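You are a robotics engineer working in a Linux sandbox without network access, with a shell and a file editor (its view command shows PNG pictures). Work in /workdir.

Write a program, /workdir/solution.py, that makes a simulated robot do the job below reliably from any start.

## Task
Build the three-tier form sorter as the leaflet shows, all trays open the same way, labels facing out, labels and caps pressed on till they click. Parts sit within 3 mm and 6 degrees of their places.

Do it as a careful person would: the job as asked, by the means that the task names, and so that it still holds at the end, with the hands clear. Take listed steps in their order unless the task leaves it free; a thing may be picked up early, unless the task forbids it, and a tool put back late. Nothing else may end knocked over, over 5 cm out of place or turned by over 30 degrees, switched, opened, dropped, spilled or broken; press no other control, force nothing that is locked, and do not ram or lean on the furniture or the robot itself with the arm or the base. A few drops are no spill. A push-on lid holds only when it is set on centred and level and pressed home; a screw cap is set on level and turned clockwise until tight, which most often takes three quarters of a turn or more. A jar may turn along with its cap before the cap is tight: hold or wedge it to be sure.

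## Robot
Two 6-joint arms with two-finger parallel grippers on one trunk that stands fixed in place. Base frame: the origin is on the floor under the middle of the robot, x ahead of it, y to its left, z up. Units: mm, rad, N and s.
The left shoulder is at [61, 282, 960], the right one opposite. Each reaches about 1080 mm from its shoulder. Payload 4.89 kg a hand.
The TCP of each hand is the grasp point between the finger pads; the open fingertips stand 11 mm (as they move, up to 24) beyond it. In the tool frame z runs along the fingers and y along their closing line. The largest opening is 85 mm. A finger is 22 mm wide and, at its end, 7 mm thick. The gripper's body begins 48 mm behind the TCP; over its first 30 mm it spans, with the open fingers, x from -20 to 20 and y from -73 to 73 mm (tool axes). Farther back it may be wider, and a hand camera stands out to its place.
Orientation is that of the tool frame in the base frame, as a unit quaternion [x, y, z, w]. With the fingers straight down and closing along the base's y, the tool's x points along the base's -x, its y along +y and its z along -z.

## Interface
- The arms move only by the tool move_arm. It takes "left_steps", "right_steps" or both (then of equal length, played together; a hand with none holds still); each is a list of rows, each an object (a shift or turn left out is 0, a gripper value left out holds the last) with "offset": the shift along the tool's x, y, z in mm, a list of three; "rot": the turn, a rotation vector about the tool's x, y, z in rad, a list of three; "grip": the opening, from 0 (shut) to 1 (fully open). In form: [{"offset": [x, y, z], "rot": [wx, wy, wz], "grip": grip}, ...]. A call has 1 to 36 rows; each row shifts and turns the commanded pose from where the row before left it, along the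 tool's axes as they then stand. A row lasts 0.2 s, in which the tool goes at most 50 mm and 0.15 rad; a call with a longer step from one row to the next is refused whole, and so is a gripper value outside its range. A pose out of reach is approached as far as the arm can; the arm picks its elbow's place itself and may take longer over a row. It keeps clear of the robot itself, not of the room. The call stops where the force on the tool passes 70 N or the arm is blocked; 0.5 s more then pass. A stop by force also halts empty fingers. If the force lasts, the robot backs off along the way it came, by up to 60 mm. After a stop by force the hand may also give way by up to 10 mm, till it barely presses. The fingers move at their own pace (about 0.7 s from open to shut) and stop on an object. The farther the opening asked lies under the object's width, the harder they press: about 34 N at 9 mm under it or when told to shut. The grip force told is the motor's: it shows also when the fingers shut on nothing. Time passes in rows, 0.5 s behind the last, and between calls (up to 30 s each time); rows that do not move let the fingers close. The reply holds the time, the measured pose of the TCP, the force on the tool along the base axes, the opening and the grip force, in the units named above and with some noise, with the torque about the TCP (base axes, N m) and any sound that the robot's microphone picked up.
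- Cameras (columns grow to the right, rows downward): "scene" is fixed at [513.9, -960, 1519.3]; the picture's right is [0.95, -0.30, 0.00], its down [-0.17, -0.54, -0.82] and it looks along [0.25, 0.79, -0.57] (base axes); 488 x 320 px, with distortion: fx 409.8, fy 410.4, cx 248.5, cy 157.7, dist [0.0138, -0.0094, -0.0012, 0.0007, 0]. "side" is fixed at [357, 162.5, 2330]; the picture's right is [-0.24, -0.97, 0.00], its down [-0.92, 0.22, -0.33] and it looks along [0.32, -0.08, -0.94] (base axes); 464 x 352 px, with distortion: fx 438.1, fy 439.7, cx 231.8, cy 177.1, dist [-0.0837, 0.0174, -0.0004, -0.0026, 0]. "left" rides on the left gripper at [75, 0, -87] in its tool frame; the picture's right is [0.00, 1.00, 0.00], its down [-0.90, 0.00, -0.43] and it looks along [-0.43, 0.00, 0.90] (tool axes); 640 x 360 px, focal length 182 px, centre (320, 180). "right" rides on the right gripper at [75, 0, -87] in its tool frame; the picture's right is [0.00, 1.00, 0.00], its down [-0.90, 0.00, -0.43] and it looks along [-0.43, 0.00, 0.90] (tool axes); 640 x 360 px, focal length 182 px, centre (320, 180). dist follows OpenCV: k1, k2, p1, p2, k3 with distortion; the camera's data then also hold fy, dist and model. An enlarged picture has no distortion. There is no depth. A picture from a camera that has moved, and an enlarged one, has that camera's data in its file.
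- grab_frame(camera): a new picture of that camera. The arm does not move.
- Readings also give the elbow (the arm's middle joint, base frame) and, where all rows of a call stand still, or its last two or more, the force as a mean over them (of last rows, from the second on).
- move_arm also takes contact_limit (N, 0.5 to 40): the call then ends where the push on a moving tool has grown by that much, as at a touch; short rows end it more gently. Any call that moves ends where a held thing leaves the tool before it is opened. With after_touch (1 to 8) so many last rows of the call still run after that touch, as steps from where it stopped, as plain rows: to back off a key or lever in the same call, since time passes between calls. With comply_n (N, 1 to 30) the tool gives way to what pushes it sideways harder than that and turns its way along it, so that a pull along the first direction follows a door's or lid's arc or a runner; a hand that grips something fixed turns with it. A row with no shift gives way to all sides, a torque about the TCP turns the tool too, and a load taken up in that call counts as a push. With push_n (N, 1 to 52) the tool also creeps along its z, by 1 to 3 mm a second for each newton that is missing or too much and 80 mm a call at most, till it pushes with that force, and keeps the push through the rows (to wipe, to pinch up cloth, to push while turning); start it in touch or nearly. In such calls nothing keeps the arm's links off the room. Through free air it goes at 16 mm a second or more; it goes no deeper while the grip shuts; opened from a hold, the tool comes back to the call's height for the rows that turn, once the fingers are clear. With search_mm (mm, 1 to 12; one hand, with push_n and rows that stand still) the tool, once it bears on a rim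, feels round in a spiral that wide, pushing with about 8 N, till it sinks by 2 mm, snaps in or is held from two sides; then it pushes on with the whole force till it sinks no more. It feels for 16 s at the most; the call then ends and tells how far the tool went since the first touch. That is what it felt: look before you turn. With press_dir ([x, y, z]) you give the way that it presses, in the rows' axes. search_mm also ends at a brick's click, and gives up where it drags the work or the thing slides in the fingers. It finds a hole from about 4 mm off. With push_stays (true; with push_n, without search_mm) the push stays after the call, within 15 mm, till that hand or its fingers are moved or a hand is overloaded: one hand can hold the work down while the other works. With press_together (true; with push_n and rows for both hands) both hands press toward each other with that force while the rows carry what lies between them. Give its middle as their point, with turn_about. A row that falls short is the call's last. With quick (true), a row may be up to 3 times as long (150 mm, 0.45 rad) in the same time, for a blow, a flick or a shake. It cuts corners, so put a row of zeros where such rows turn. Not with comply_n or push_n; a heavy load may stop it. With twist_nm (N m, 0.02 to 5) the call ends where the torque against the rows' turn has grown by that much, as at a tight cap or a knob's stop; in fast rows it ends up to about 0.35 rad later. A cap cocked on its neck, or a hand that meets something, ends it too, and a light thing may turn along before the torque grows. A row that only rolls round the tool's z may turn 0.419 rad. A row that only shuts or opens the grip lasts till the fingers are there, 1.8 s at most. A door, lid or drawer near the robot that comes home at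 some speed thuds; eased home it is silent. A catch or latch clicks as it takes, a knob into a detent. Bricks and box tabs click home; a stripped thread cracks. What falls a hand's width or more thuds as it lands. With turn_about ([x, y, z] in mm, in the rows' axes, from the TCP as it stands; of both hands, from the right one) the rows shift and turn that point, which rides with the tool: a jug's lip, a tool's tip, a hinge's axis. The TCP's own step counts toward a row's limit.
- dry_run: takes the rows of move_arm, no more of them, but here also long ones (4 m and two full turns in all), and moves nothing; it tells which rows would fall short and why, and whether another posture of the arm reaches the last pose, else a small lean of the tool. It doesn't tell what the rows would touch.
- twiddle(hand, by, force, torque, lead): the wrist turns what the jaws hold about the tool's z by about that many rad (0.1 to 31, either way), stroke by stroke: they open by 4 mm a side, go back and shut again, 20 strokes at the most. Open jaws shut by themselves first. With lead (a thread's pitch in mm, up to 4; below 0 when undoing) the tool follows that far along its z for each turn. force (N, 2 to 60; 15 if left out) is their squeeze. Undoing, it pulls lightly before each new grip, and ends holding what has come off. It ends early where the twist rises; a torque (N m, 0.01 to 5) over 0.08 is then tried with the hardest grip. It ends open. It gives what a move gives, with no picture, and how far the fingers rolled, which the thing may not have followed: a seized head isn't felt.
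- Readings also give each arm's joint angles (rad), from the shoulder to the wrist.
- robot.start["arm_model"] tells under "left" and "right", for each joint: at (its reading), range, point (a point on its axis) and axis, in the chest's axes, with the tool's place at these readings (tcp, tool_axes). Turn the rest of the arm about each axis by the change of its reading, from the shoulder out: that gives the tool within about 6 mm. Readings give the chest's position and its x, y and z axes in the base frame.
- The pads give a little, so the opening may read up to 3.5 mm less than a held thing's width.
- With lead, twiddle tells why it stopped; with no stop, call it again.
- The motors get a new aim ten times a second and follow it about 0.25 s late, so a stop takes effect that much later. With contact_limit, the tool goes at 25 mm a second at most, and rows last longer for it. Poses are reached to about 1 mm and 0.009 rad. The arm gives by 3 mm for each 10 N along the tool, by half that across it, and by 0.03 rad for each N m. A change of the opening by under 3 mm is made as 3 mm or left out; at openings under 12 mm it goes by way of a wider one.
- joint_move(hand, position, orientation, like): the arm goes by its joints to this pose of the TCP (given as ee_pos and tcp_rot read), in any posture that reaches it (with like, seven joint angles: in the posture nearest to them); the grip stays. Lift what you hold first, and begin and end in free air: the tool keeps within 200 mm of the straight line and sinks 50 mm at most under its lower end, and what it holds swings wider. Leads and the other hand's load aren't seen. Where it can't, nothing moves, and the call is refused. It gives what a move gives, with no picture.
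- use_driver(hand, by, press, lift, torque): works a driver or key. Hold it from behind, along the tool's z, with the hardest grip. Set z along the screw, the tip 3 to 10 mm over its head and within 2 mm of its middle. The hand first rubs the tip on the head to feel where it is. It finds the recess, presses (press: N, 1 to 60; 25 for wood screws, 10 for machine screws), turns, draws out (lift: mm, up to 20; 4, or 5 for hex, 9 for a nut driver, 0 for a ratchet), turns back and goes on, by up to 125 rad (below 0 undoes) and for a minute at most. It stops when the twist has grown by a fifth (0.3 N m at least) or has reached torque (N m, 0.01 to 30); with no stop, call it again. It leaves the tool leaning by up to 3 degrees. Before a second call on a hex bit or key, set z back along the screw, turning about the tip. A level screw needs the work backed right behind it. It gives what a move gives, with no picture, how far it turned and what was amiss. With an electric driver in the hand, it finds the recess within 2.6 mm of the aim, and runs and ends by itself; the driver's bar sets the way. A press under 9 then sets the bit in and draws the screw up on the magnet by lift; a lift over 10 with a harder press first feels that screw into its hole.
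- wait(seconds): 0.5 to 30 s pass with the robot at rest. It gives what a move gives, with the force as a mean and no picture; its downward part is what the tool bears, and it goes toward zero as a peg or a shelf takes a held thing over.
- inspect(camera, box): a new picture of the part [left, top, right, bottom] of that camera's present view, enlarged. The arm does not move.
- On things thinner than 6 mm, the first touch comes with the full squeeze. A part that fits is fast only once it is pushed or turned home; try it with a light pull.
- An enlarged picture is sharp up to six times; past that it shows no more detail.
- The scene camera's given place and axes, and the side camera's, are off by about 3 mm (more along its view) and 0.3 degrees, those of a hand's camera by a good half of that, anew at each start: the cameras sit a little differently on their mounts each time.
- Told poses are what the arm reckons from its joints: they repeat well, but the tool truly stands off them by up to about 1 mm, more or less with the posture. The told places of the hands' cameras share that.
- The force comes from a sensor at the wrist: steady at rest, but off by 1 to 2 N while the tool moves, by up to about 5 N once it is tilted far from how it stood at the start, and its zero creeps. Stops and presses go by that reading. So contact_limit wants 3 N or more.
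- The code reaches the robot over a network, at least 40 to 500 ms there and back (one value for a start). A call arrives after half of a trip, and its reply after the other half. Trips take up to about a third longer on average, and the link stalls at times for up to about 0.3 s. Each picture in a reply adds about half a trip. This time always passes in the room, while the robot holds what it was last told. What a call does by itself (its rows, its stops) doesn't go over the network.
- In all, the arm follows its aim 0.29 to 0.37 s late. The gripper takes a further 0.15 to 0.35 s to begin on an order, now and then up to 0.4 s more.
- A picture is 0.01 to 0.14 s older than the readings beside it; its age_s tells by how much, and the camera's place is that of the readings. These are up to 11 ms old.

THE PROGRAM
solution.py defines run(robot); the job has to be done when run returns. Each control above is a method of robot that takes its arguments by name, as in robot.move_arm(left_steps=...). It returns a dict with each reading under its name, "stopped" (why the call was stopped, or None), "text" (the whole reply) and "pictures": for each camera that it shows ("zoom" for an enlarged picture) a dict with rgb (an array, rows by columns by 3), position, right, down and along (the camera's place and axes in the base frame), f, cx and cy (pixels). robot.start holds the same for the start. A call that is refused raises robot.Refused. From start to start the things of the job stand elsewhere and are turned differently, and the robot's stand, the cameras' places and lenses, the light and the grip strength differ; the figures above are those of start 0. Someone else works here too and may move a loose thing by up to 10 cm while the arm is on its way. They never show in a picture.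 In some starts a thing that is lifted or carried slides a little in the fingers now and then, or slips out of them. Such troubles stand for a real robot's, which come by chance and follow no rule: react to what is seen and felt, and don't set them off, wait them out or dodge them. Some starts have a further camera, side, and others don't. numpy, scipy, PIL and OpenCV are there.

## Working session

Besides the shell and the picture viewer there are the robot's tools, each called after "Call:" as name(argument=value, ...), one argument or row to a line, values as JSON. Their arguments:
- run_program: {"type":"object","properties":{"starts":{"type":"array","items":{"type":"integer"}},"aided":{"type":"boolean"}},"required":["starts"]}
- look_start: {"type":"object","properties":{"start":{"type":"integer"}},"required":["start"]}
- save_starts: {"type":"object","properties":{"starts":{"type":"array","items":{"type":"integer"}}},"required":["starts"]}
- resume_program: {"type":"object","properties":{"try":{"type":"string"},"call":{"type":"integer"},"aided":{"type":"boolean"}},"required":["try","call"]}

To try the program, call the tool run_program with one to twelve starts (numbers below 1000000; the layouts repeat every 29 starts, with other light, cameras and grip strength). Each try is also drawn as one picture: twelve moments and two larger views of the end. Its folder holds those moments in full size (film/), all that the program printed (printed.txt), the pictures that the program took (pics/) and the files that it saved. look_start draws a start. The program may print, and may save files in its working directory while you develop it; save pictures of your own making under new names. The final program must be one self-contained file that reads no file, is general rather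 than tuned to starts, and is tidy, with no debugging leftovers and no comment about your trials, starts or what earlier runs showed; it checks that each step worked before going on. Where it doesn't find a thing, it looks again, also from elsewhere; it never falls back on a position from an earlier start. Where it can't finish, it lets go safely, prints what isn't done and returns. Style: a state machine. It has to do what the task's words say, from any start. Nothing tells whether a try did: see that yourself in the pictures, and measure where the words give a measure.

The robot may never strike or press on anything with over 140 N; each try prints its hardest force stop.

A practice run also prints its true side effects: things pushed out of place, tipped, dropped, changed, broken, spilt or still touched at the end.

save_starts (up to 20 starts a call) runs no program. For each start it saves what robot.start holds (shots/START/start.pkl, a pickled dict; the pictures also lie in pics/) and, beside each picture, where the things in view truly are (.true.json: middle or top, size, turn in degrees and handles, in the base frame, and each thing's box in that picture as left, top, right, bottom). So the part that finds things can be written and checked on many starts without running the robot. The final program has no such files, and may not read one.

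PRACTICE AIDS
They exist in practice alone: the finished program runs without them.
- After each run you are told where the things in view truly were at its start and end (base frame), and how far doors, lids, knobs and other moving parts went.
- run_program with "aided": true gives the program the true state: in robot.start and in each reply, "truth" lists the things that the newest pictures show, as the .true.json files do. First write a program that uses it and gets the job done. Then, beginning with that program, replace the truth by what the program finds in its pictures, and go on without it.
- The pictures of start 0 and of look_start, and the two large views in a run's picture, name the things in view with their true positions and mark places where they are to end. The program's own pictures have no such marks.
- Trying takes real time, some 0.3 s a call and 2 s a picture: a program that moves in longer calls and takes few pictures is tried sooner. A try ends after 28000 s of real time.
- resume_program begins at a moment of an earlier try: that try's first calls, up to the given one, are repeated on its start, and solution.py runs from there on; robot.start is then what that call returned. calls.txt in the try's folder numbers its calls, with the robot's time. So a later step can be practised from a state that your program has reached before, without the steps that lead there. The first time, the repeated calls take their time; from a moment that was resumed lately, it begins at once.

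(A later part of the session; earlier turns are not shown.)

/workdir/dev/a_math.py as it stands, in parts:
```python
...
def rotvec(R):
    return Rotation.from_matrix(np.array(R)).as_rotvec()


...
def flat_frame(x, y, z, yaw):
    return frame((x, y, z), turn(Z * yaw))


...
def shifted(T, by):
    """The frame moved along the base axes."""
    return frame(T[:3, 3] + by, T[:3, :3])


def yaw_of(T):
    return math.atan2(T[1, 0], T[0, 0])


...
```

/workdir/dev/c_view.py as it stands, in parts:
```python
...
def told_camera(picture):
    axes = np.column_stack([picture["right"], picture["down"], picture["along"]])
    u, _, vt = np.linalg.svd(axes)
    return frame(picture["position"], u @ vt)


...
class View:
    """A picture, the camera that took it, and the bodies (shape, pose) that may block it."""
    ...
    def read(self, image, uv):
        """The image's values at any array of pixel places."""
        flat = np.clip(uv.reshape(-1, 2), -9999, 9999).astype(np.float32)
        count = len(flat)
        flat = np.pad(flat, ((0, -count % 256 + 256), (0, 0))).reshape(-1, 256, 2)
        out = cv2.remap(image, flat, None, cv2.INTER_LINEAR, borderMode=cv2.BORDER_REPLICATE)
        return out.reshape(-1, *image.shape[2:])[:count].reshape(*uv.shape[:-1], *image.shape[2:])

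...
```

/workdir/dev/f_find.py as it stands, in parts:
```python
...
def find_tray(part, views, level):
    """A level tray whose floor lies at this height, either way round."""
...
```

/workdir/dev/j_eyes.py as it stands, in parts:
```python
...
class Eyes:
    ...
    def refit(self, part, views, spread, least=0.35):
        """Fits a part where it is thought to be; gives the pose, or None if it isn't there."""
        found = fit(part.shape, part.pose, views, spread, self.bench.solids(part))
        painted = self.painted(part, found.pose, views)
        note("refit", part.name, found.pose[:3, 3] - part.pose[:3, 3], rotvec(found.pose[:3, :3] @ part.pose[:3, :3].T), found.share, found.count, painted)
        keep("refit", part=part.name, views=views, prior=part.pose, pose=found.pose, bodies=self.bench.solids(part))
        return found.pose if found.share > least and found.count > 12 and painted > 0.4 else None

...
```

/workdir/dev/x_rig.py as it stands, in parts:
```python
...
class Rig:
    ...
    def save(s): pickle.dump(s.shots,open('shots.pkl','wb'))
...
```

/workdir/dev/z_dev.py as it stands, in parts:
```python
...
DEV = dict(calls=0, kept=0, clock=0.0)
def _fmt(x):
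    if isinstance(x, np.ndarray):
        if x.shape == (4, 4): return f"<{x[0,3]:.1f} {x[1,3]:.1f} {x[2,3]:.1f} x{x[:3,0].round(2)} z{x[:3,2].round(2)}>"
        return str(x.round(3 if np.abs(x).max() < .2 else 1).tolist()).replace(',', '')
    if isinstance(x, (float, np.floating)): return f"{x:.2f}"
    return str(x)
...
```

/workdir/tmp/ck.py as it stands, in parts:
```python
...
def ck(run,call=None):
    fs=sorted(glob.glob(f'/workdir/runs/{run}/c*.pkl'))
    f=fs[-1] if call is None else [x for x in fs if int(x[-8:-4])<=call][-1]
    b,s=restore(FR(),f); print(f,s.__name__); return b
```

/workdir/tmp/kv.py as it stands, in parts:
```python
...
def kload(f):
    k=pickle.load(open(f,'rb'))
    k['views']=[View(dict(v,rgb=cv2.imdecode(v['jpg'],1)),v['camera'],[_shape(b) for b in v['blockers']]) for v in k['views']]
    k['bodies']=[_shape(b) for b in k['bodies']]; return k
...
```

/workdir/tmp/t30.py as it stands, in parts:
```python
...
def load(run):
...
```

View /workdir/runs/054_start191/film.png

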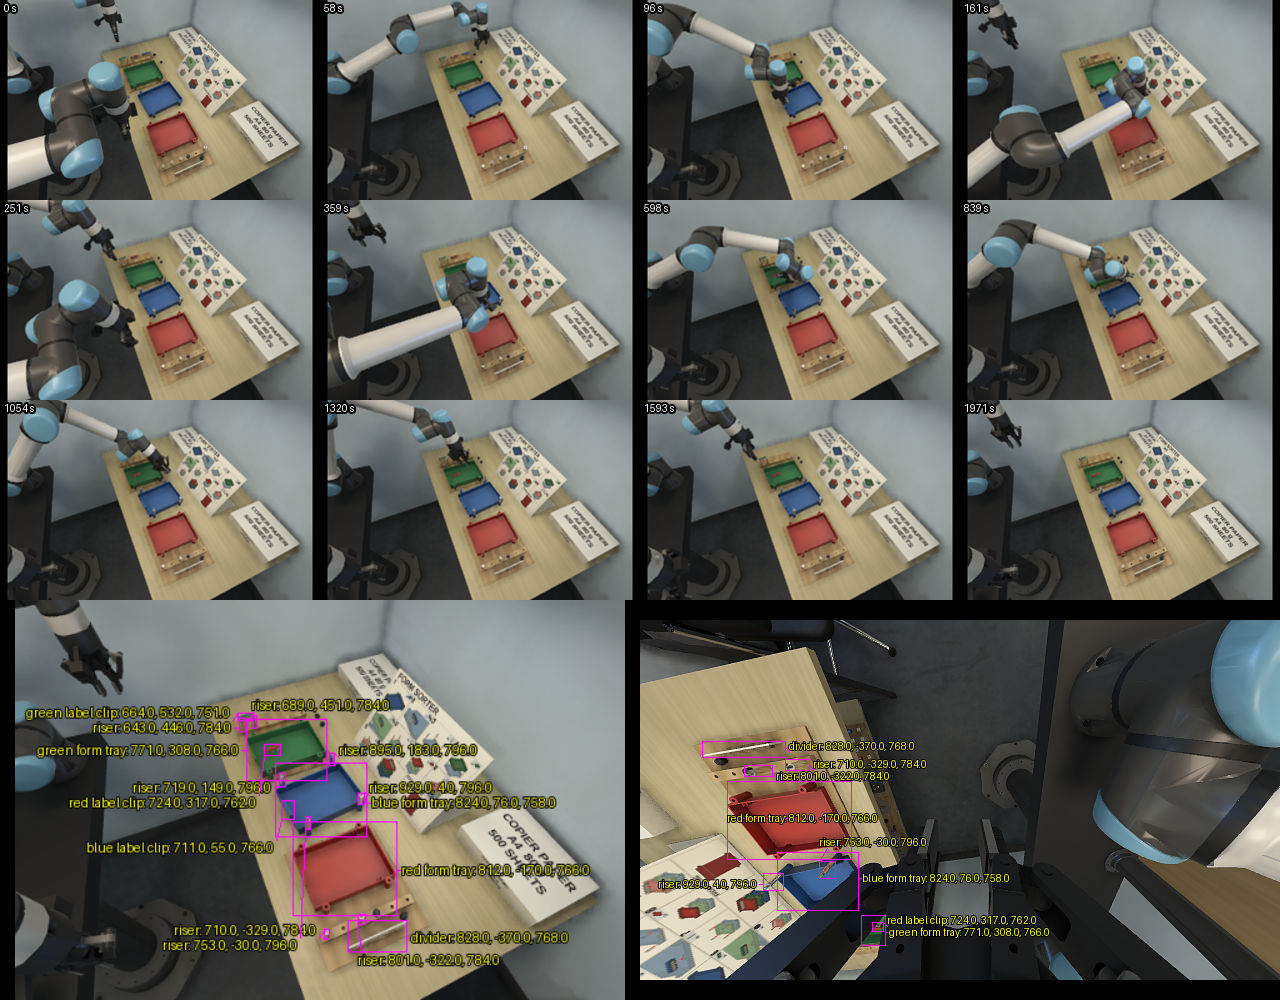

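```bash
cd /workdir && wc -l runs/054_start191/calls.txt && cut -c1-150 runs/054_start191/calls.txt | sed -n 1,12p; cat mk.sh; cat dev/z_dev.py
```

```text
505 runs/054_start191/calls.txt
1 2.6 s move_arm
2 5.3 s move_arm
3 5.7 s inspect
4 6.2 s inspect
5 7.1 s inspect
6 7.7 s inspect
7 8.6 s grab_frame
8 9.1 s grab_frame
9 10.4 s inspect
10 10.9 s inspect
11 12.0 s inspect
12 12.5 s inspect
#!/bin/bash
# mk.sh [checkpoint|-] [experiment file]
cd /workdir; cat dev/[a-w]_*.py dev/z_dev.py > solution.py
R="None"; [ -n "$1" ] && [ "$1" != "-" ] && R="'/workdir/$1'"
echo "RESUME = $R" >> solution.py
[ -n "$2" ] && cat $2 >> solution.py
python3 tmp/names.py solution.py; python3 -c "import ast;ast.parse(open('solution.py').read())" && wc -l solution.py
[ "$R" = None ] && python3 tmp/smoke.py


# ---- development only
import pickle, os, json, time
np.set_printoptions(precision=2, suppress=True, linewidth=200)
DEV = dict(calls=0, kept=0, clock=0.0)
def _fmt(x):
    if isinstance(x, np.ndarray):
        if x.shape == (4, 4): return f"<{x[0,3]:.1f} {x[1,3]:.1f} {x[2,3]:.1f} x{x[:3,0].round(2)} z{x[:3,2].round(2)}>"
        return str(x.round(3 if np.abs(x).max() < .2 else 1).tolist()).replace(',', '')
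    if isinstance(x, (float, np.floating)): return f"{x:.2f}"
    return str(x)
def note(*a):
    open('log.txt', 'a').write(f"{DEV['calls']:4d} " + ' '.join(map(_fmt, a)) + '\n')
def _slim(v):
    return dict(jpg=cv2.imencode('.png', np.clip(np.exp(v.tone) - 14, 0, 255).round().astype(np.uint8))[1] if not hasattr(v, 'raw') else cv2.imencode('.png', v.raw)[1], f=v.f, cx=v.cx + .5, cy=v.cy + .5, camera=v.camera, blockers=[_body(b) for b in v.blockers])
def _body(b): return (dict(b[0].__dict__), b[1])
def keep(tag, **kw):
    kw['views'] = [_slim(v) for v in kw['views']]; kw['bodies'] = [_body(b) for b in kw['bodies']]
    pickle.dump(kw, open(f"k{DEV['calls']:04d}_{tag}.pkl", 'wb'))
_vi = View.__init__
def _vinit(s, picture, *a):
    s.raw = np.ascontiguousarray(np.asarray(picture['rgb'])[..., :3]).round().clip(0, 255).astype(np.uint8); _vi(s, picture, *a)
View.__init__ = _vinit
class Counted:
    def __init__(s, r): s._r = r; s.start = r.start; s.Refused = r.Refused
    def __getattr__(s, n):
        f = getattr(s._r, n)
        def g(**kw):
            DEV['calls'] += 1
            r = f(**kw); DEV['clock'] = r.get('clock', DEV['clock']); DEV['last'] = r
            extra = {k: v for k, v in r.items() if v and k not in ('text', 'pictures', 'truth', 'clock') and not k.startswith(('left', 'right', 'chest', 'stopped in', 'stops so'))}
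            if 'changed by as much' in str(extra.get('stopped')): del extra['stopped']
            if extra and n == 'move_arm': note('   reply', extra)
            return r
        return g
def _dump(o, b):
    if isinstance(o, Part): return ('P', b.bench.parts.index(o))
    if isinstance(o, Arm): return ('A', b.arms.index(o))
    if isinstance(o, Step): return ('S', o.name)
    if isinstance(o, Shape): return ('H', dict(o.__dict__))
    if isinstance(o, Move): return ('M', [_dump(x, b) for x in o])
    if type(o) is dict and o and type(next(iter(o.values()))) is tuple: return ('D', {k: _dump(v, b) for k, v in o.items()})
    if type(o) is list: return ('L', [_dump(x, b) for x in o])
    if type(o) is tuple: return ('T', [_dump(x, b) for x in o])
    return ('V', o)
def _load(t, b):
    k, o = t
    if k == 'H': s = Shape.__new__(Shape); s.__dict__.update(o); return s
    if k == 'D': return {a: _load(v, b) for a, v in o.items()}
    if k in 'LTM': o = [_load(x, b) for x in o]
    return dict(P=lambda: b.bench.parts[o], A=lambda: b.arms[o], S=lambda: next(s for s in b.bench.steps if s.name == o), M=lambda: Move(*o), T=lambda: tuple(o)).get(k, lambda: o)()
SKIP = ('setbacks', 'bench', 'arms', 'planner', 'eyes', 'robot', 'kinematics', 'kind', 'shape', 'steps', 'parts')
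def _objs(b): return [b, b.bench, b.eyes, *b.arms, *b.bench.parts]
def checkpoint(b, state):
    note('==', state.__name__, f"t={DEV['clock']:.0f} cpu={time.process_time():.0f}")
    start = dict(b.arms[0].robot.start)
    start['pictures'] = {k: dict(p, rgb=np.zeros(p['rgb'].shape[:2] + (0,))) for k, p in start['pictures'].items()}
    objs = [{k: _dump(v, b) for k, v in o.__dict__.items() if k not in SKIP} for o in _objs(b)]
    pickle.dump(dict(state=state.__name__, start=start, objs=objs), open(f"c{DEV['calls']:04d}.pkl", 'wb'))
    if DEV.get('until') and DEV['until'](b, state): raise SystemExit
def restore(robot, path):
    c = pickle.load(open(path, 'rb')); robot.start = c['start']; b = Builder(robot)
    for o, d in zip(_objs(b), c['objs']): o.__dict__.update({k: _load(v, b) for k, v in d.items()})
    if len(getattr(b.bench, 'ground', ())) == 3: b.bench.racks = dict(zip((-1, 1), b.bench.__dict__.pop('ground')[1:]))
    return b, getattr(b, c['state'])
def inject(b, chances, seed=0):
    """Test hook: the program's own hand lets go in mid-carry."""
    rng = np.random.default_rng(seed + int(abs(b.arms[0].pose[0, 3]) * 10)); travel = Arm.travel; left = dict(chances)
    def t(s, legs, opening=None):
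        k = s.load.name.split()[-1] if s.load is not None else None
        rows = s._rows(legs, True)
        if k in left and len(rows) > 7 and left[k][1] > 0 and rng.random() < left[k][0]:
            left[k] = (left[k][0], left[k][1] - 1); n = rng.integers(0, len(rows)); rows[n]['grip'] = min((s.opening + (30 if k == 'tray' else 14)) / 85, 1)
            s._run(rows[:n + 3]); s.robot.wait(seconds=1); note('INJECTED', s.load.name, s.load.pose[:3, 3])
            if k == 'tray': part, s.load = s.load, None; s.rise(50); s.load, s.hold = part, inverse(part.pose) @ s.pose
            raise Setback('injected drop')
        return travel(s, legs, opening)
    Arm.travel = t
def run(robot):
    robot = Counted(robot)
    if RESUME:
        DEV['calls'] = int(RESUME[-8:-4]); b, state = restore(robot, RESUME)
    else:
        b = Builder(robot); state = b.survey
    try:
        if 'experiment' in globals(): state = experiment(b, state)
        b.run(state)
    except SystemExit: pass
    if 'truth' in robot._r.start:
        seen = {}
        for cam in ('scene', 'left', 'right'):
            for t in robot.grab_frame(camera=cam).get('truth', []): seen[t['name'], tuple(t['centre'])] = t
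        json.dump(list(seen.values()), open('end.json', 'w'))
```

```bash
cd /workdir && awk '{printf "%s:%s:%s ", $1,$2,substr($4,1,4)} END{print ""}' runs/054_start191/calls.txt | cut -c1-3200; ls runs/054_start191/pics | grep png | head -90 | tr '\n' ' '
```

```text
1:2.6:move 2:5.3:move 3:5.7:insp 4:6.2:insp 5:7.1:insp 6:7.7:insp 7:8.6:grab 8:9.1:grab 9:10.4:insp 10:10.9:insp 11:12.0:insp 12:12.5:insp 13:13.7:insp 14:14.1:insp 15:17.7:move 16:18.9:move 17:21.8:move 18:22.1:insp 19:22.6:insp 20:26.2:move 21:26.5:insp 22:27.0:insp 23:27.5:grab 24:34.7:move 25:35.9:move 26:39.6:move 27:39.9:insp 28:40.4:insp 29:43.2:move 30:43.5:insp 31:44.0:insp 32:44.4:grab 33:47.8:move 34:48.1:insp 35:51.6:move 36:52.0:insp 37:58.2:move 38:58.5:insp 39:63.8:move 40:64.2:insp 41:66.0:move 42:67.8:move 43:70.3:move 44:72.1:move 45:78.3:move 46:79.5:move 47:79.8:insp 48:81.8:move 49:82.1:grab 50:82.7:insp 51:84.3:move 52:86.1:move 53:87.9:move 54:89.7:move 55:90.0:insp 56:92.3:move 57:93.5:move 58:96.0:move 59:98.1:move 60:99.9:move 61:101.4:move 62:111.7:move 63:113.1:move 64:113.5:insp 65:115.2:move 66:117.1:move 67:119.0:move 68:120.8:move 69:125.6:move 70:125.9:insp 71:127.8:move 72:128.1:grab 73:128.6:insp 74:130.4:move 75:132.4:move 76:134.2:move 77:136.1:move 78:136.5:insp 79:143.3:move 80:144.5:move 81:149.2:move 82:149.5:insp 83:151.2:move 84:153.2:move 85:155.0:move 86:156.8:move 87:161.1:move 88:161.5:insp 89:163.4:move 90:163.8:grab 91:164.3:insp 92:166.2:move 93:168.2:move 94:169.9:move 95:171.7:move 96:172.0:insp 97:179.4:move 98:180.6:move 99:185.1:move 100:185.4:insp 101:187.2:move 102:189.1:move 103:190.7:move 104:192.5:move 105:196.6:move 106:197.0:insp 107:198.9:move 108:199.2:grab 109:199.7:insp 110:201.5:move 111:203.5:move 112:205.2:move 113:207.0:move 114:207.3:insp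 115:213.6:move 116:218.1:move 117:218.4:insp 118:220.2:move 119:222.1:move 120:223.8:move 121:225.6:move 122:229.7:move 123:230.0:insp 124:231.9:move 125:232.3:grab 126:232.8:insp 127:234.6:move 128:236.5:move 129:238.3:move 130:240.2:move 131:240.5:insp 132:244.3:move 133:247.3:move 134:247.7:grab 135:248.1:grab 136:251.2:insp 137:251.7:insp 138:252.2:insp 139:255.4:move 140:256.7:move 141:259.2:move 142:259.5:insp 143:260.0:insp 144:260.5:insp 145:263.6:move 146:263.9:insp 147:264.4:insp 148:264.9:insp 149:267.4:move 150:267.7:insp 151:270.8:move 152:271.2:insp 153:274.6:move 154:274.9:insp 155:284.3:move 156:285.4:move 157:290.0:move 158:290.3:insp 159:293.1:move 160:293.4:insp 161:302.0:move 162:305.8:move 163:306.2:insp 164:308.6:move 165:309.0:insp 166:313.8:move 167:314.1:insp 168:316.9:move 169:317.3:insp 170:319.4:move 171:319.8:insp 172:327.3:move 173:327.6:insp 174:330.2:move 175:330.5:insp 176:340.6:move 177:341.8:move 178:346.9:move 179:348.1:move 180:348.4:insp 181:350.8:move 182:351.2:insp 183:356.7:move 184:357.1:insp 185:359.5:move 186:359.8:insp 187:369.5:move 188:370.7:move 189:374.8:move 190:376.2:move 191:376.5:insp 192:379.3:move 193:379.6:insp 194:382.3:move 195:382.6:insp 196:385.4:move 197:385.9:insp 198:389.5:move 199:389.8:insp 200:392.7:move 201:393.0:insp 202:397.4:move 203:397.7:insp 204:400.5:move 205:400.9:insp 206:406.1:move 207:406.4:insp 208:408.9:move 209:409.2:insp 210:413.9:move 211:414.2:insp 212:416.8:move 213:417.1:insp 214:420.3:move 215:420.6:insp 216:428.1:move 217:428.4:insp 218:430.6:move 219:430.9:insp 220:435.9:move 221:436.2:insp 222:438.8:move 223:439.1:insp 224:444.8:move 225:445.1:insp 2
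000_left.png 000_right.png 000_scene.png 000_side.png 004_zoom.png 005_zoom.png 006_zoom.png 007_zoom.png 008_left.png 009_right.png 010_zoom.png 012_zoom.png 013_zoom.png 014_zoom.png 015_zoom.png 016_zoom.png 021_zoom.png 022_zoom.png 025_zoom.png 026_zoom.png 027_right.png 032_zoom.png 034_zoom.png 036_zoom.png 037_zoom.png 038_left.png 041_zoom.png 043_zoom.png 046_zoom.png 049_zoom.png 058_zoom.png 060_left.png 061_zoom.png 068_zoom.png 080_zoom.png 088_zoom.png 090_left.png 091_zoom.png 097_zoom.png 102_zoom.png 110_zoom.png 112_right.png 113_zoom.png 119_zoom.png 124_zoom.png 131_zoom.png 133_left.png 135_zoom.png 140_zoom.png 144_zoom.png 151_zoom.png 153_right.png 154_zoom.png 160_zoom.png 163_left.png 164_right.png 165_zoom.png 167_zoom.png 168_zoom.png 172_zoom.png 173_zoom.png 174_zoom.png 176_zoom.png 177_zoom.png 178_zoom.png 181_zoom.png 183_zoom.png 185_zoom.png 190_zoom.png 192_zoom.png 196_zoom.png 198_zoom.png 200_zoom.png 202_zoom.png 205_zoom.png 207_zoom.png 209_zoom.png 215_zoom.png 217_zoom.png 219_zoom.png 222_zoom.png 227_zoom.png 230_zoom.png 232_zoom.png 234_zoom.png 236_zoom.png 238_zoom.png 240_zoom.png 243_zoom.png 245_zoom.png 
```

```bash
cd /workdir && cat dev/c_view.py
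```

```text
# ---------------------------------------------------------------- pictures

def told_camera(picture):
    axes = np.column_stack([picture["right"], picture["down"], picture["along"]])
    u, _, vt = np.linalg.svd(axes)
    return frame(picture["position"], u @ vt)


def in_sight(points, eye, bodies):
    """Which points (n, 3) have none of the bodies (shape, pose) between them and the eye."""
    free = np.ones(len(points), bool)
    way = points - eye
    length = np.einsum("ij,ij->i", way, way) + 1e-9
    for shape, pose in bodies:
        middle = apply(pose, shape.middle) - eye
        miss = middle - way * np.clip(way @ middle / length, 0, 1)[:, None]
        near = free & (np.einsum("ij,ij->i", miss, miss) < shape.size ** 2)
        if near.any():
            back = inverse(pose)
            free[near] = ~shape.hides(apply(back, points[near]), apply(back, eye), 0.05)
    return free


class View:
    """A picture, the camera that took it, and the bodies (shape, pose) that may block it."""

    def __init__(self, picture, camera, blockers=()):
        rgb = np.asarray(picture["rgb"])[..., :3].astype(np.float32)
        self.height, self.width = rgb.shape[:2]
        self.f, self.cx, self.cy = picture["f"], picture["cx"] - 0.5, picture["cy"] - 0.5
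        self.move(camera)
        self.blockers = list(blockers)
        self.tone = np.log(cv2.GaussianBlur(rgb, (0, 0), 0.8) + 14.0)
        self.light, self.warmth = self._wood()
        self.masks = {}

    def move(self, camera):
        self.camera, self.eye = camera, camera[:3, 3]

    def _wood(self):
        """The brightness and the warmth (red over blue) of the bare wood."""
        r, g, b = self.tone[::4, ::4].reshape(-1, 3).T
        wood = (r - b > 0.18) & (r - g > -0.12) & (r - g < 0.35) & (g - b > 0.12) & (g > 4.0)
        if wood.mean() < 0.01:
            return float(np.percentile(g, 75)), 0.45
        return float(np.median(g[wood])), float(np.median((r - b)[wood]))

    def mask(self, colour):
        """The pixels that have a colour, as ones among zeros."""
        if colour not in self.masks:
            r, g, b = cv2.split(self.tone)
            plain = (r - b < 0.45 * self.warmth) & (b - r < 0.38) & (np.abs(2 * g - r - b) < 0.24)
            brightest = np.maximum(np.maximum(r, g), b)
            self.masks[colour] = {
                "red": lambda: (r - g > 0.4) & (r - g > 1.6 * (g - b)),
                "green": lambda: (g - r > 0.13) & (g - b > 0.08),
                "blue": lambda: (b - r > 0.25) & (b - g > 0.08),
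                "black": lambda: (plain & (g < self.light - 0.3)
                                  | (brightest < self.light - 0.95) & (g - r < 0.15) & (r - g < 0.3)),
                "pale": lambda: plain & (g >= self.light - 0.3),
                "wood": lambda: ((r - b > 0.6 * self.warmth) & (r - g < 0.4) & (g - r < 0.15)
                                 & (g > self.light - 0.8)),
            }[colour]().astype(np.uint8)
        return self.masks[colour]

    def shows(self, colour, points, window=0):
        """Whether these points lie in the colour, or in a window of the given width that it frames."""
        uv, mask = self.project(points), self.mask(colour)
        if window and len(points):
            across = 1 + 2 * int(window * self.scale(points[0]) / 2)
            mask = cv2.morphologyEx(mask, cv2.MORPH_CLOSE, np.ones((across, across)))
        return (self.read(mask, uv) > 0) & self.inside(uv)

    def project(self, points):
        v = (np.asarray(points, float) - self.eye) @ self.camera[:3, :3]
        depth = np.maximum(v[..., 2], 1e-3)
        return np.stack([self.cx + self.f * v[..., 0] / depth,
                         self.cy + self.f * v[..., 1] / depth], -1)

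    def rays(self, uv):
        uv = np.asarray(uv, float)
        v = np.stack([(uv[..., 0] - self.cx) / self.f, (uv[..., 1] - self.cy) / self.f,
                      np.ones(uv.shape[:-1])], -1)
        return unit(v @ self.camera[:3, :3].T)

    def on_level(self, uv, z):
        d = self.rays(uv)
        return self.eye + d * ((z - self.eye[2]) / np.minimum(d[..., 2:], -1e-3))

    def scale(self, point):
        """Pixels to the millimetre at this point."""
        return self.f / max((np.asarray(point) - self.eye) @ self.camera[:3, 2], 30.0)

    def inside(self, uv, border=3):
        return ((uv[..., 0] >= border) & (uv[..., 0] < self.width - border)
                & (uv[..., 1] >= border) & (uv[..., 1] < self.height - border))

    def sees(self, points, blockers=()):
        """Which points (n, 3) lie in the picture with nothing known in front of them."""
        seen = self.inside(self.project(points))
        seen[seen] = in_sight(points[seen], self.eye, [*self.blockers, *blockers])
        return seen

    def read(self, image, uv):
        """The image's values at any array of pixel places."""
        flat = np.clip(uv.reshape(-1, 2), -9999, 9999).astype(np.float32)
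        count = len(flat)
        flat = np.pad(flat, ((0, -count % 256 + 256), (0, 0))).reshape(-1, 256, 2)
        out = cv2.remap(image, flat, None, cv2.INTER_LINEAR, borderMode=cv2.BORDER_REPLICATE)
        return out.reshape(-1, *image.shape[2:])[:count].reshape(*uv.shape[:-1], *image.shape[2:])

    def steps(self, uv, normal, count, spacing):
        """How strongly the colour changes across each point, from -count to count steps."""
        along = spacing * np.arange(-count - 1, count + 2)
        tangent = normal[:, None, ::-1] * (1, -1)
        line = uv[:, None] + along[:, None] * normal[:, None]
        profile = sum(self.read(self.tone, line + k * tangent) for k in (-2, -1, 0, 1, 2)) / 5
        change = (profile[:, 2:] - profile[:, :-2]) / 2
        light = change.mean(2, keepdims=True)
        return np.sqrt(light[..., 0] ** 2 + 2.5 * ((change - light) ** 2).sum(2))

    def blobs(self, colour, level, width, least, most, window=0, known=()):
        """Middles of the patches of a colour that are as wide and as large (mm, mm2) as asked.

        A window of the given width is taken as part of a patch. What lies within the outline of a
        known set of points is left out.
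        """
        mask = self.mask(colour).copy()
        for points in known:
            points = points[(points - self.eye) @ self.camera[:3, 2] > 20]
            if len(points) > 2:
                hull = cv2.convexHull(np.clip(self.project(points), -9999, 9999).astype(np.int32))
                cv2.fillConvexPoly(mask, hull, 0)
                cv2.polylines(mask, [hull], True, 0, 1 + int(4 * self.scale(points.mean(0))))
        scale = self.scale(self.on_level((self.width / 2, self.height / 3), level))
        for operation, across in ((cv2.MORPH_CLOSE, window), (cv2.MORPH_OPEN, width)):
            disc = cv2.getStructuringElement(cv2.MORPH_ELLIPSE, (1 + 2 * int(0.4 * across * scale),) * 2)
            mask = cv2.morphologyEx(mask, operation, disc)
        _, _, stats, middles = cv2.connectedComponentsWithStats(mask)
        found = []
        for pixels, uv in zip(stats[1:, cv2.CC_STAT_AREA], middles[1:]):
            point = self.on_level(uv, level)
            area = pixels * (self.rays(uv) @ self.camera[:3, 2]) / self.scale(point) ** 2
            if least < area < most and self.sees(point[None])[0]:
                found.append(uv)
        return found


# ------------------------------------------------- fitting shapes to edges

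Fit = collections.namedtuple("Fit", "pose share count")
EDGE = 0.022
CHANCE = np.random.default_rng(1).uniform(-1, 1, (1500, 6))


def nudged(pose, step, axes, about):
    """The pose shifted by step[:3] and turned by step[3:] round a point, in the given axes."""
    R = turn(axes @ step[3:])
    return frame(about + axes @ step[:3] + R @ (pose[:3, 3] - about), R @ pose[:3, :3])


def edge_table(shape, pose, views, blockers, about, reach, count):
    """For each line point that is seen: how a change of pose moves it, and the edges near it."""
    rates, strengths = [np.zeros((0, 6))], [np.zeros((0, 2 * count + 1))]
    for view in views:
        lines = shape.outline(apply(inverse(pose), view.eye))
        points, along = apply(pose, lines[:, 0]), lines[:, 1] @ pose[:3, :3].T
        seen = view.sees(points, blockers)
        seen &= np.linalg.norm(np.cross(along, unit(points - view.eye)), axis=1) > 0.2
        if not seen.any():
            continue
        points, uv = points[seen], view.project(points[seen])
        normal = unit(view.project(points + 0.1 * along[seen]) - uv)[:, ::-1] * (1, -1)
        spacing = max(1.0, reach * view.scale(points.mean(0)) / count)
        rate = np.stack([((view.project(points + 0.1 * e) - uv) * normal).sum(1)
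                         for e in (X, Y, Z)], 1) / (0.1 * spacing)
        rates.append(np.hstack([rate, np.cross(points - about, rate)]))
        strengths.append(view.steps(uv, normal, count, spacing))
    return np.concatenate(rates), np.concatenate(strengths)


def nearest_edges(strength):
    """Offset and clearness of the likeliest edge in each row of the table."""
    count = strength.shape[1] // 2 - 1
    mid = strength[:, 1:-1]
    peak = (mid >= strength[:, :-2]) & (mid > strength[:, 2:])
    clear = peak * mid ** 2 / (mid ** 2 + EDGE ** 2)
    offsets = np.arange(-count, count + 1)
    best = (clear * np.exp(-0.5 * (offsets / count) ** 2)).argmax(1)
    row = np.arange(len(best))
    a, b, c = (strength[row, best + k] for k in range(3))
    fine = np.clip(0.5 * (a - c) / np.minimum(a - 2 * b + c, -1e-9), -0.5, 0.5)
    return offsets[best] + fine, clear[row, best]


def best_step(rate, strength, spread):
    """The change of pose within the spread that lays the most lines on edges."""
    count = strength.shape[1] // 2
    thin = slice(None, None, 1 + len(rate) // 500)
    clear = strength[thin] ** 2 / (strength[thin] ** 2 + 4 * EDGE ** 2)
    row, best = np.arange(len(clear)), np.zeros(6)
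    for width in (1.0, 0.35, 0.12):
        steps = np.vstack([best, best + width * spread * CHANCE])
        column = np.clip(np.rint(steps @ rate[thin].T) + count, 0, 2 * count).astype(int)
        worth = clear[row, column].mean(1) - 0.004 * ((steps / spread) ** 2).sum(1)
        best = steps[worth.argmax()]
    return best


def fit(shape, pose, views, spread, blockers=(), axes=np.eye(3), about=None):
    """Moves a shape onto the edges in the views.

    The spread tells how far the pose may be off: three shifts and three turns in the given axes.
    The result tells which share of the visible line points, of how many, lies on an edge.
    """
    spread = np.maximum(np.array(spread, float), 1e-6)
    about = apply(pose, shape.middle) if about is None else about
    basis = np.kron(np.eye(2), axes)
    reach = spread[:3].max() + min(shape.size, 100) * spread[3:].max()
    total = np.zeros(6)

    def table(reach, count):
        rate, strength = edge_table(shape, nudged(pose, total, axes, about), views, blockers,
                                    about + axes @ total[:3], reach, count)
        return rate @ basis, strength

    for share in (1.0, 0.3):
        rate, strength = table(1.3 * share * reach, 16)
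        if len(rate) < 8:
            return Fit(pose, 0.0, 0)
        total += best_step(rate, strength, share * spread)
    for count in (5, 4, 3, 3):
        rate, strength = table(0.0, count)
        offset, clear = nearest_edges(strength)
        step = np.zeros(6)
        for _ in range(4):
            weight = clear / (1 + (offset - rate @ step) ** 2 / (0.25 * count) ** 2)
            weight /= 1 + len(rate) / 60
            step = np.linalg.solve((rate.T * weight) @ rate + np.diag(1 / spread ** 2),
                                   (rate.T * weight) @ offset - total / spread ** 2)
        total += step
    on_edge = clear * (np.abs(offset - rate @ step) < 1.2)
    return Fit(nudged(pose, total, axes, about), on_edge.sum() / max(len(rate), 1), len(rate))
```

```bash
cd /workdir && python3 -c "
from PIL import Image, ImageDraw
names='163_left 164_right 165_zoom 167_zoom 168_zoom 172_zoom 173_zoom 174_zoom 176_zoom 177_zoom 178_zoom 181_zoom'.split()
W=Image.new('RGB',(1280,360+2*256))
for i,n in enumerate(names):
    im=Image.open(f'runs/054_start191/pics/{n}.png').convert('RGB')
    if i<2: pos=(640*i,0)
    else: im.thumbnail((256,256)); pos=(256*((i-2)%5),360+256*((i-2)//5))
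    ImageDraw.Draw(im).text((3,3),n,fill=(255,255,0)); W.paste(im,pos)
W.save('tmp/a.png')
"; cat runs/054_start191/pics/163_left.json
```

```text
{"position": [519.1, 230.0, 1107.1], "right": [-0.0025, 1.0, -0.0011], "down": [0.7027, 0.0025, 0.7114], "along": [0.7115, 0.001, -0.7027], "f": 181.8, "cx": 320.0, "cy": 180.0, "age_s": 0.055}
```

View /workdir/tmp/a.png

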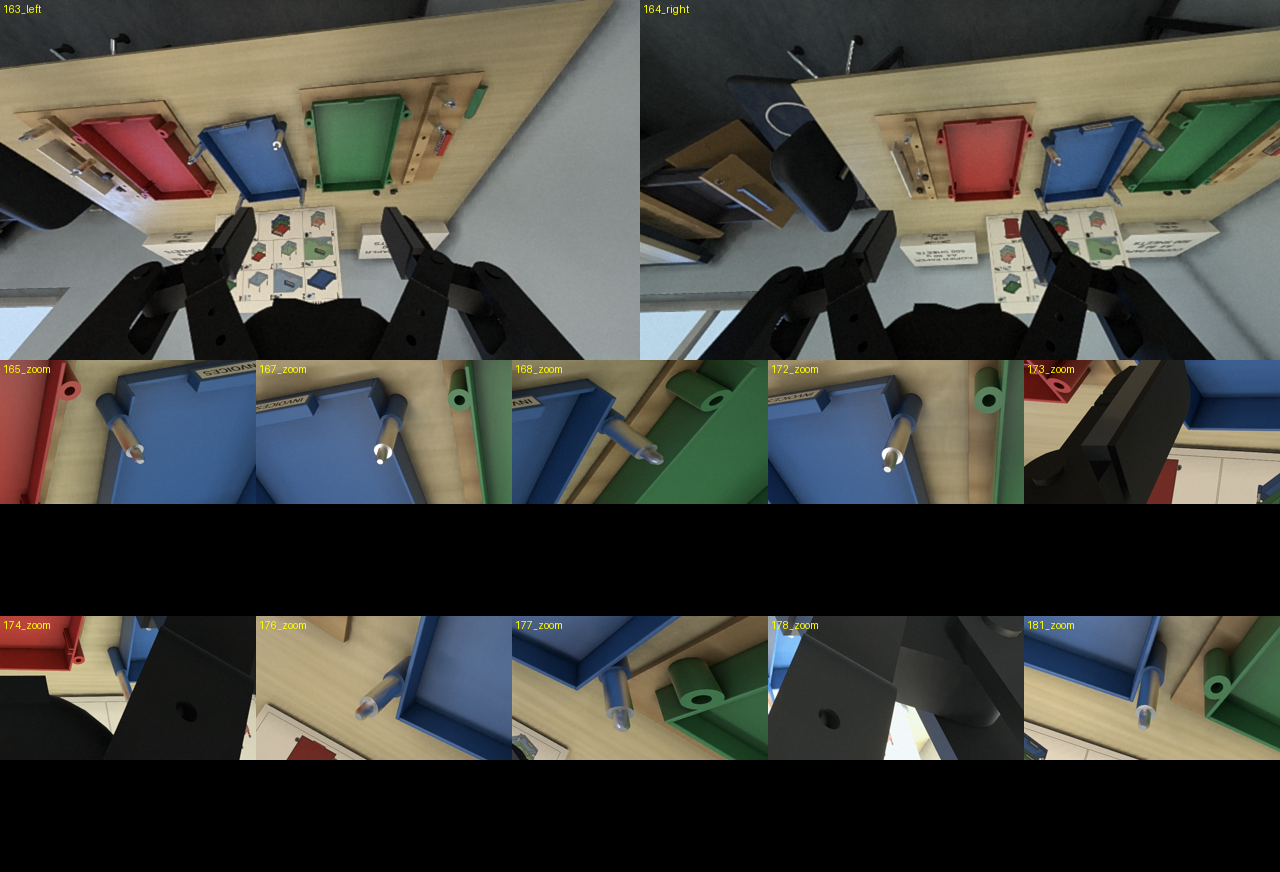

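```bash
cd /workdir && cat dev/e11.py dev/e13.py && cat > dev/e14.py <<'EOF'
def experiment(b, state):
    DEV['until'] = lambda b, s: len(b.done) + b.undone >= 5 and b.count["audits"] > 0
    return state
EOF
./mk.sh - dev/e14.py
```

```text
def experiment(b, state):
    start = DEV['calls']
    DEV['until'] = lambda b, s: s.__name__ == 'tick' or DEV['calls'] > start + 200
    for part in b.bench.parts: part.__dict__.setdefault('missed', False)
    return state
def experiment(b, state):
    DEV['until'] = lambda b, s: s.__name__ == 'tick' or b.count['setbacks'] >= 5
    return state
2867 solution.py
smoke ok
```

Call:
run_program(
  starts=[191],
)

```text
start 191: the program ran to its end; ended at 268 s after 144 calls; force stops 0; side effects: none; picture: runs/055_start191/film.png
truly, at the start (base frame, mm): blue form tray middle [822.0, 77.0, 758.0], turned -79.0 degrees; riser middle [643.0, 446.0, 784.0], turned -85.0 degrees; riser middle [710.0, -329.0, 784.0], turned -85.0 degrees; riser middle [689.0, 451.0, 784.0], turned -85.0 degrees; riser middle [872.0, 468.0, 784.0], turned -85.0 degrees; green form tray middle [771.0, 308.0, 766.0], turned -85.0 degrees; riser middle [755.0, -326.0, 784.0], turned -85.0 degrees; riser middle [735.0, 455.0, 784.0], turned -85.0 degrees; riser middle [939.0, -310.0, 784.0], turned -85.0 degrees; riser middle [801.0, -322.0, 784.0], turned -85.0 degrees; red form tray middle [812.0, -170.0, 766.0], turned -85.0 degrees; divider middle [828.0, -370.0, 768.0], turned 5.0 degrees; blue label clip middle [842.0, 516.0, 758.0], turned 5.0 degrees; green label clip middle [664.0, 532.0, 751.0], turned 9.0 degrees; red label clip middle [753.0, 507.0, 758.0], turned 5.0 degrees; corner cap middle [933.0,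 399.0, 749.0], turned 62.0 degrees
truly, at the end (base frame, mm): blue form tray middle [823.0, 77.0, 758.0], turned -79.0 degrees; riser middle [643.0, 446.0, 784.0], turned -85.0 degrees; riser middle [710.0, -329.0, 784.0], turned -85.0 degrees; riser middle [689.0, 451.0, 784.0], turned -85.0 degrees; riser middle [893.0, 184.0, 796.0], turned -38.0 degrees; green form tray middle [771.0, 308.0, 766.0], turned -85.0 degrees; riser middle [753.0, -30.0, 796.0], turned -38.0 degrees; riser middle [717.0, 149.0, 796.0], turned -138.0 degrees; riser middle [929.0, 6.0, 796.0], turned -59.0 degrees; riser middle [801.0, -322.0, 784.0], turned -85.0 degrees; red form tray middle [812.0, -170.0, 766.0], turned -85.0 degrees; divider middle [828.0, -370.0, 768.0], turned 5.0 degrees; blue label clip middle [710.0, 55.0, 766.0], turned -79.0 degrees; green label clip middle [664.0, 532.0, 751.0], turned 9.0 degrees; red label clip middle [753.0, 507.0, 758.0], turned 5.0 degrees; corner cap middle [933.0, 399.0, 749.0], turned 62.0 degrees
Done: blue label
Done: rear left riser on the blue tray
Done: rear right riser on the blue tray
Done: front left riser on the blue tray
Done: front right riser on the blue tray
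```

```bash
cd /workdir && cp old/final_054.py solution.py; grep -n "blue tray" runs/055_start191/log.txt | cut -c1-200; tail -25 runs/055_start191/log.txt | cut -c1-220; cat tmp/ck.py; cat tmp/kv.py
```

```text
43:  48 refit blue tray [0.7 -0.6 2.0] [-0.0 -0.001 -0.0] 0.81 390 1.00
45:  52 refit blue tray [-0.1 0.6 1.4] [0.003 -0.0 0.001] 0.79 326 1.00
59:  65 move rear left riser on the blue tray left 0.80 14.00 True <872.0 468.7 799.1 x[-0.08 -1.    0.  ] z[-0. -0. -1.]> <894.1 183.6 796.0 x[0.98 0.19 0.  ] z[0. 0. 1.]>
66:  77 refit blue tray [-0.5 0.4 -0.1] [-0.001 -0.002 0.003] 0.85 545 1.00
76:  82 move rear right riser on the blue tray right 1.06 14.00 True <934.5 -310.7 798.6 x[-0.96 -0.08 -0.26] z[ 0.26  0.02 -0.97]> <928.9 5.7 796.0 x[0.98 0.2  0.  ] z[0. 0. 1.]>
83:  95 refit blue tray [-0.5 -0.4 -0.3] [-0.0 0.003 0.004] 0.78 373 1.00
93: 100 move front left riser on the blue tray left 0.89 14.00 True <734.4 455.8 799.5 x[-0.7  -0.71  0.  ] z[-0. -0. -1.]> <716.0 148.2 796.0 x[0.98 0.2  0.  ] z[0. 0. 1.]>
100: 113 refit blue tray [1.1 0.4 -0.8] [0.001 -0.0 -0.003] 0.78 233 1.00
110: 118 move front right riser on the blue tray right 0.89 14.00 True <755.0 -325.1 799.5 x[-0.82  0.58  0.  ] z[-0.  0. -1.]> <753.0 -29.5 796.0 x[0.98 0.2  0.  ] z[0. 0. 1.]>
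117: 131 refit blue tray [-0.0 -0.1 -0.8] [0.0 -0.001 -0.002] 0.88 277 1.00
127: 140 refit blue tray [-3.1 -0.4 -0.5] [-0.0 0.0 -0.002] 0.57 774 1.00
 122 refit riser [0.5 -0.2 0.0] [0.0 -0.0 0.0] 0.76 105 1.00
 125 gripped False [0.2 -0.3 0.2] [0.0 -0.0 0.006] 14.00 [0.2 -0.1 1.1]
 126 == carry t=242 cpu=16
 128 in hand riser [0.2 0.3 -0.1] [-0.001 0.007 0.0] 0.63 0.63 96
 128 == line_up t=246 cpu=16
 131 refit blue tray [-0.0 -0.1 -0.8] [0.0 -0.001 -0.002] 0.88 277 1.00
 131 in hand riser [0.157 0.197 -0.063] [0.002 0.004 0.0] 0.63 0.63 97
 131 == insert t=248 cpu=16
 132 over [0.3 -0.0 17.4] [0.005 0.003 0.0] [-0.1 0.1 0.7]
 133 down True [0.3 0.1 1.0] [0.002 -0.007 0.002] [0.1 0.4 2.0]
 135 == check t=256 cpu=16
 136 refit riser [0.3 0.2 1.0] [-0.001 -0.005 -0.0] 0.83 106 1.00
 136 == tick t=256 cpu=16
 136 == choose t=256 cpu=16
 136 == audit t=256 cpu=16
 140 refit blue tray [-3.1 -0.4 -0.5] [-0.0 0.0 -0.002] 0.57 774 1.00
 140 refit green tray [-1.4 -1.1 -0.2] [0.0 0.0 0.003] 0.76 990 1.00
 140 refit red tray [-1.2 0.3 -0.2] [-0.0 0.0 -0.002] 0.70 1158 1.00
 140 shoved [1.3 0.3 -0.1] 0.78 0.76 351
 140 shoved [-3.1 -0.1 -0.1] 0.66 0.71 490
 141 refit riser [2.4 -1.1 0.7] [0.0 -0.0 -0.0] 0.76 106 1.00
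 142 refit riser [1.9 0.9 0.6] [0.0 -0.0 0.0] 0.82 106 1.00
 143 refit riser [0.7 2.7 -0.6] [-0.0 0.0 -0.0] 0.82 44 1.00
 144 refit riser [0.5 1.4 -0.1] [-0.0 0.0 -0.0] 0.91 92 1.00
 144 == choose t=263 cpu=18
exec(open('/workdir/tmp/kv.py').read().split("if __name__")[0])
_z=open('/workdir/dev/z_dev.py').read()
exec(_z[_z.index('def _fmt'):_z.index('def note')]); exec(_z[_z.index('def _dump'):_z.index('def checkpoint')]); exec(_z[_z.index('def restore'):_z.index('def inject')])
def note(*a): print('   #',*map(_fmt,a))
class FR:
    Refused=KeyError
def ck(run,call=None):
    fs=sorted(glob.glob(f'/workdir/runs/{run}/c*.pkl'))
    f=fs[-1] if call is None else [x for x in fs if int(x[-8:-4])<=call][-1]
    b,s=restore(FR(),f); print(f,s.__name__); return b
exec(open('/workdir/tmp/fake.py').read())
def note(*a): pass
def keep(*a,**k): pass
def _shape(b):
    s=Shape.__new__(Shape); s.__dict__.update(b[0]); return (s,b[1])
def kload(f):
    k=pickle.load(open(f,'rb'))
    k['views']=[View(dict(v,rgb=cv2.imdecode(v['jpg'],1)),v['camera'],[_shape(b) for b in v['blockers']]) for v in k['views']]
    k['bodies']=[_shape(b) for b in k['bodies']]; return k
def shape_of(name):
    return {'label':LABEL_SHAPE,'cap':CAP_SHAPE,'riser':RISER_SHAPE,'divider':DIVIDER_SHAPE,'tray':TOP_TRAY if 'red' in name else PLAIN_TRAY}[name.split()[-1]]
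def kims(f,crop=False):
    k=kload(f); out=[]
    for v in k['views']:
        a=draw(v,[(shape_of(k['part']),k['pose'])] if k['pose'] is not None else [],blockers=k['bodies'])
        cv2.putText(a,f.split('/')[-2][4:]+' '+os.path.basename(f)[:-4],(135 if crop else 3,14),0,.5,(255,255,255),1)
        out.append(a[:,130:510] if crop else a)
    return out
if __name__=='__main__':
    a=sys.argv[1:]; crop=a[0]=='-c'; a=a[crop:]
    sheet([i for f in a for i in kims(f,crop)],'tmp/a.png',5 if crop else 3,320 if crop else 533)
```

```bash
cd /workdir && cat > tmp/r191.py <<'EOF'
exec(open('/workdir/tmp/ck.py').read())
import json
from PIL import Image
b=ck('055_start191',136)
def pv(n,arm):
    p=json.load(open(f'runs/054_start191/pics/{n}.json')); p['rgb']=np.array(Image.open(f'runs/054_start191/pics/{n}.png').convert('RGB'))
    cam=told_camera(p)
    return p,cam
print([ (rotvec(a.trim[:3,:3]),a.trim[:3,3]) for a in b.arms])
k=kload(sorted(glob.glob('runs/055_start191/k0140_refit.pkl'))[0])
views=[]
for n,a,v in zip(('163_left','164_right'),b.arms,k['views']):
    p,cam=pv(n,a); views.append(View(p,cam@a.trim,v.blockers))
t=b.bench.trays[0]; print(_fmt(t.pose))
true=flat_frame(824,76,740,np.radians(11))
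for dx in (0,1,2):
  for dy in (-1,0):
    t.pose=shifted(true,np.array([dx-1,dy,0.]))
    p=b.eyes.refit(t,views,(3, 3, 0.5, 0, 0, 0.02),.55)
    p=b.eyes.refit(t,views,(12, 12, 0.5, 0, 0, 0.09),.6)
t.pose=true
for v in views: b.eyes.refit(t,[v],(3, 3, 0.5, 0, 0, 0.02),.55)
p=find_tray(t,views,740); print(_fmt(p), p[:3,3]-true[:3,3], np.degrees(yaw_of(p)))
EOF
python3 tmp/r191.py; grep -n "def find_tray" -A62 dev/f_find.py; grep -n "def calibrate" -A28 dev/g_arm.py
```

```text
/workdir/runs/055_start191/c0136.pkl audit
[(array([0., 0., 0.]), array([ 0.77, -0.01,  0.49])), (array([0., 0., 0.]), array([ 1.65, -2.69, -1.45]))]
<823.3 77.3 740.0 x[0.98 0.19 0.  ] z[0. 0. 1.]>
   # refit blue tray [-2.1 1.0 -0.5] [0.0 0.0 0.0] 0.54 763 1.00
   # refit blue tray [-3.7 1.2 -0.4] [0.0 0.0 0.004] 0.63 783 1.00
   # refit blue tray [-2.1 0.2 -0.5] [0.0 0.0 0.001] 0.56 772 1.00
   # refit blue tray [-3.8 0.3 -0.4] [0.0 0.0 0.001] 0.63 792 1.00
   # refit blue tray [-2.9 1.1 -0.5] [0.0 0.0 0.0] 0.52 758 1.00
   # refit blue tray [-5.3 1.1 -0.4] [0.0 0.0 0.004] 0.63 803 1.00
   # refit blue tray [-2.9 0.2 -0.5] [0.0 0.0 0.001] 0.53 759 1.00
   # refit blue tray [-5.4 0.2 -0.4] [0.0 0.0 0.004] 0.63 804 1.00
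   # refit blue tray [-3.7 1.1 -0.5] [0.0 0.0 0.0] 0.52 749 1.00
   # refit blue tray [-5.6 1.3 -0.4] [0.0 0.0 0.001] 0.63 788 1.00
   # refit blue tray [-3.6 0.3 -0.5] [0.0 0.0 -0.0] 0.54 749 1.00
   # refit blue tray [-6.1 0.1 -0.4] [0.0 0.0 0.003] 0.63 800 1.00
   # refit blue tray [-4.8 4.0 -0.2] [-0.0 0.0 0.01] 0.76 404 1.00
   # refit blue tray [-2.5 -2.1 -0.1] [0.0 0.0 -0.001] 0.71 391 1.00
<823.0 77.6 738.6 x[ 0.98  0.19 -0.  ] z[0. 0. 1.]> [-1.    1.57 -1.37] 11.097346063268882
92:def find_tray(part, views, level):
93-    """A level tray whose floor lies at this height, either way round."""
94-    grid = level_grid(np.eye(4), np.arange(400, 1300, 3), np.arange(-900, 900, 3), level + 22)
95-    best = Fit(None, 0.0, 0)
96-    for view in views:
97-        labels, count = ndimage.label(ndimage.binary_opening(view.shows(part.colour, grid), iterations=3))
98-        for label in range(1, count + 1):
99-            cells = grid[labels == label][:, :2].astype(np.float32)
100-            if not 20000 < 9 * len(cells) < 75000:
101-                continue
102-            (x, y), (length, width), angle = cv2.minAreaRect(cells)
103-            guess = flat_frame(x, y, level, math.radians(angle + (90 if width > length else 0)))
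104-            rough = fit(part.shape, guess, views, (14, 14, 1, 0, 0, 0.1))
105-            found = fit(part.shape, rough.pose, views, (3, 3, 0.3, 0, 0, 0.02))
106-            best = max(best, found, key=lambda each: each.share)
107-    return best.pose if best.share > 0.35 else None
108-
109-
110-def find_rack(views, table, middle, side):
111-    """The packing board on one side of the base tray, by the risers that stand in its rail."""
112-    level = table[2, 3] + RAIL_TOP + 42
113-    tops = np.array([view.on_level(uv, level) for view in views
114-                     for uv in view.blobs("pale", level, 0, 25, 260)]).reshape(-1, 3)
115-    across = side * (tops - middle) @ table[:3, 1]
116-    tops = tops[(across > 200) & (across < 560)]
117-    best, guess = 0.0, None
118-    for top, slot, yaw in itertools.product(tops, RAIL_RISERS, np.arange(-0.3, 0.3, 0.015)):
119-        along = turn(Z * yaw) @ table[:3, 0]
120-        places = top + np.outer(np.array(RAIL_RISERS) - slot, along)
121-        near = np.exp(-((places[:, None] - tops) ** 2).sum(2) / 50).sum(1)
122-        if np.sqrt(near).sum() > best:
123-            best = np.sqrt(near).sum()
124-            guess = flat_frame(*(top - slot * along)[:2], table[2, 3], yaw + yaw_of(table))
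125-    return guess if best > 2.6 else None
126-
127-
128-def grain(size):
129-    """How much coarser than for a small part the search for a thing of this size may be."""
130-    return max(1.0, size / 36)
131-
132-
133-class Silhouette:
134-    """The patch of a colour near a point as one view has it, on a plane of small cells."""
135-
136-    effort = 0, 14
137-
138-    def __init__(self, view, colour, point, size, bodies, convex):
139-        self.eye, self.depth = view.eye, np.linalg.norm(point - view.eye)
140-        self.axes = axes_from(point - view.eye, view.camera[:3, 1])
141-        self.cell, self.convex = grain(size), convex
142-        self.half = int(size / self.cell + 14)
143-        steps = self.cell * np.arange(-self.half, self.half + 1.0)
144-        plane = level_grid(frame(point, self.axes), steps, steps, 0)
145-        uv = view.project(plane)
146-        hidden = ~view.sees(view.on_level(uv, point[2] + 2).reshape(-1, 3), bodies)
147-        past_table = in_sight(view.on_level(uv, TABLE_HEIGHT - 5).reshape(-1, 3), view.eye, bodies)
148-        blocked = (hidden | past_table & (colour == "black")).reshape(uv.shape[:2])
149-        painted = view.shows(colour, plane) & ~blocked
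150-        mask = ndimage.binary_fill_holes(ndimage.binary_closing(painted, iterations=2)) if convex else painted
151-        mask = ndimage.binary_opening(mask, iterations=1 if convex else 2)
152-        labels, count = ndimage.label(mask)
153-        weight = np.exp(-(steps[:, None] ** 2 + steps ** 2) / size ** 2)
154-        self.area, self.middle = 0, point
139:    def calibrate(self):
140-        """Finds how the camera truly sits and its colour cast, by how it sees the open fingers."""
141-        views = [View(self.picture(apply(self.pose, (0, y, 5)), 14), self.mount) for y in (-45, 45)]
142-        fingers, spread = finger_lines(self.opening), [4.5] * 3 + [0.004] * 3
143-        found = max((fit(fingers, frame(self.mount[:3, :3] @ offset), views, spread, about=self.mount[:3, 3])
144-                     for offset in itertools.product((0, -4, 4), (0, -4, 4), (0, -6, 6))),
145-                    key=lambda each: each.share)
146-        if found.share < 0.7:
147-            raise Setback(f"the {self.hand} camera does not show its fingers")
148-        self.trim = inverse(self.mount) @ inverse(found.pose) @ self.mount
149-        plate = np.array([(11, y, z) for y in (44.5, 46, 47.5) for z in range(-8, 5)], float)
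150-        grey = np.exp(np.median([view.read(view.tone, view.project(apply(found.pose, plate * (1, side, 1))))
151-                                 for view, side in zip(views, (-1, 1))], (0, 1))) - 14
152-        self.gains = self.gains * np.clip(grey.mean() / grey, 0.75, 1.33)
153-        note("gains", self.hand, (100 * self.gains).round(), found.share)
154-
155-    def hand_balls(self):
156-        """Balls in the tool frame that fill the hand and its load."""
157-        balls = hand_balls(round(min(self.opening, 85)))
158-        if self.load is None:
159-            return balls
160-        points = self.load.shape.points
161-        points = apply(inverse(self.hold), points[::1 + len(points) // 70])
162-        return np.vstack([balls, np.column_stack([points, np.zeros(len(points))])])
163-
164-    def posture(self, poses):
165-        """Joint angles for tool poses, and the room left; there is none where the camera meets the forearm."""
166-        q, room = self.kinematics.solve(poses)
167-        _, at = self.kinematics.links(q)
```

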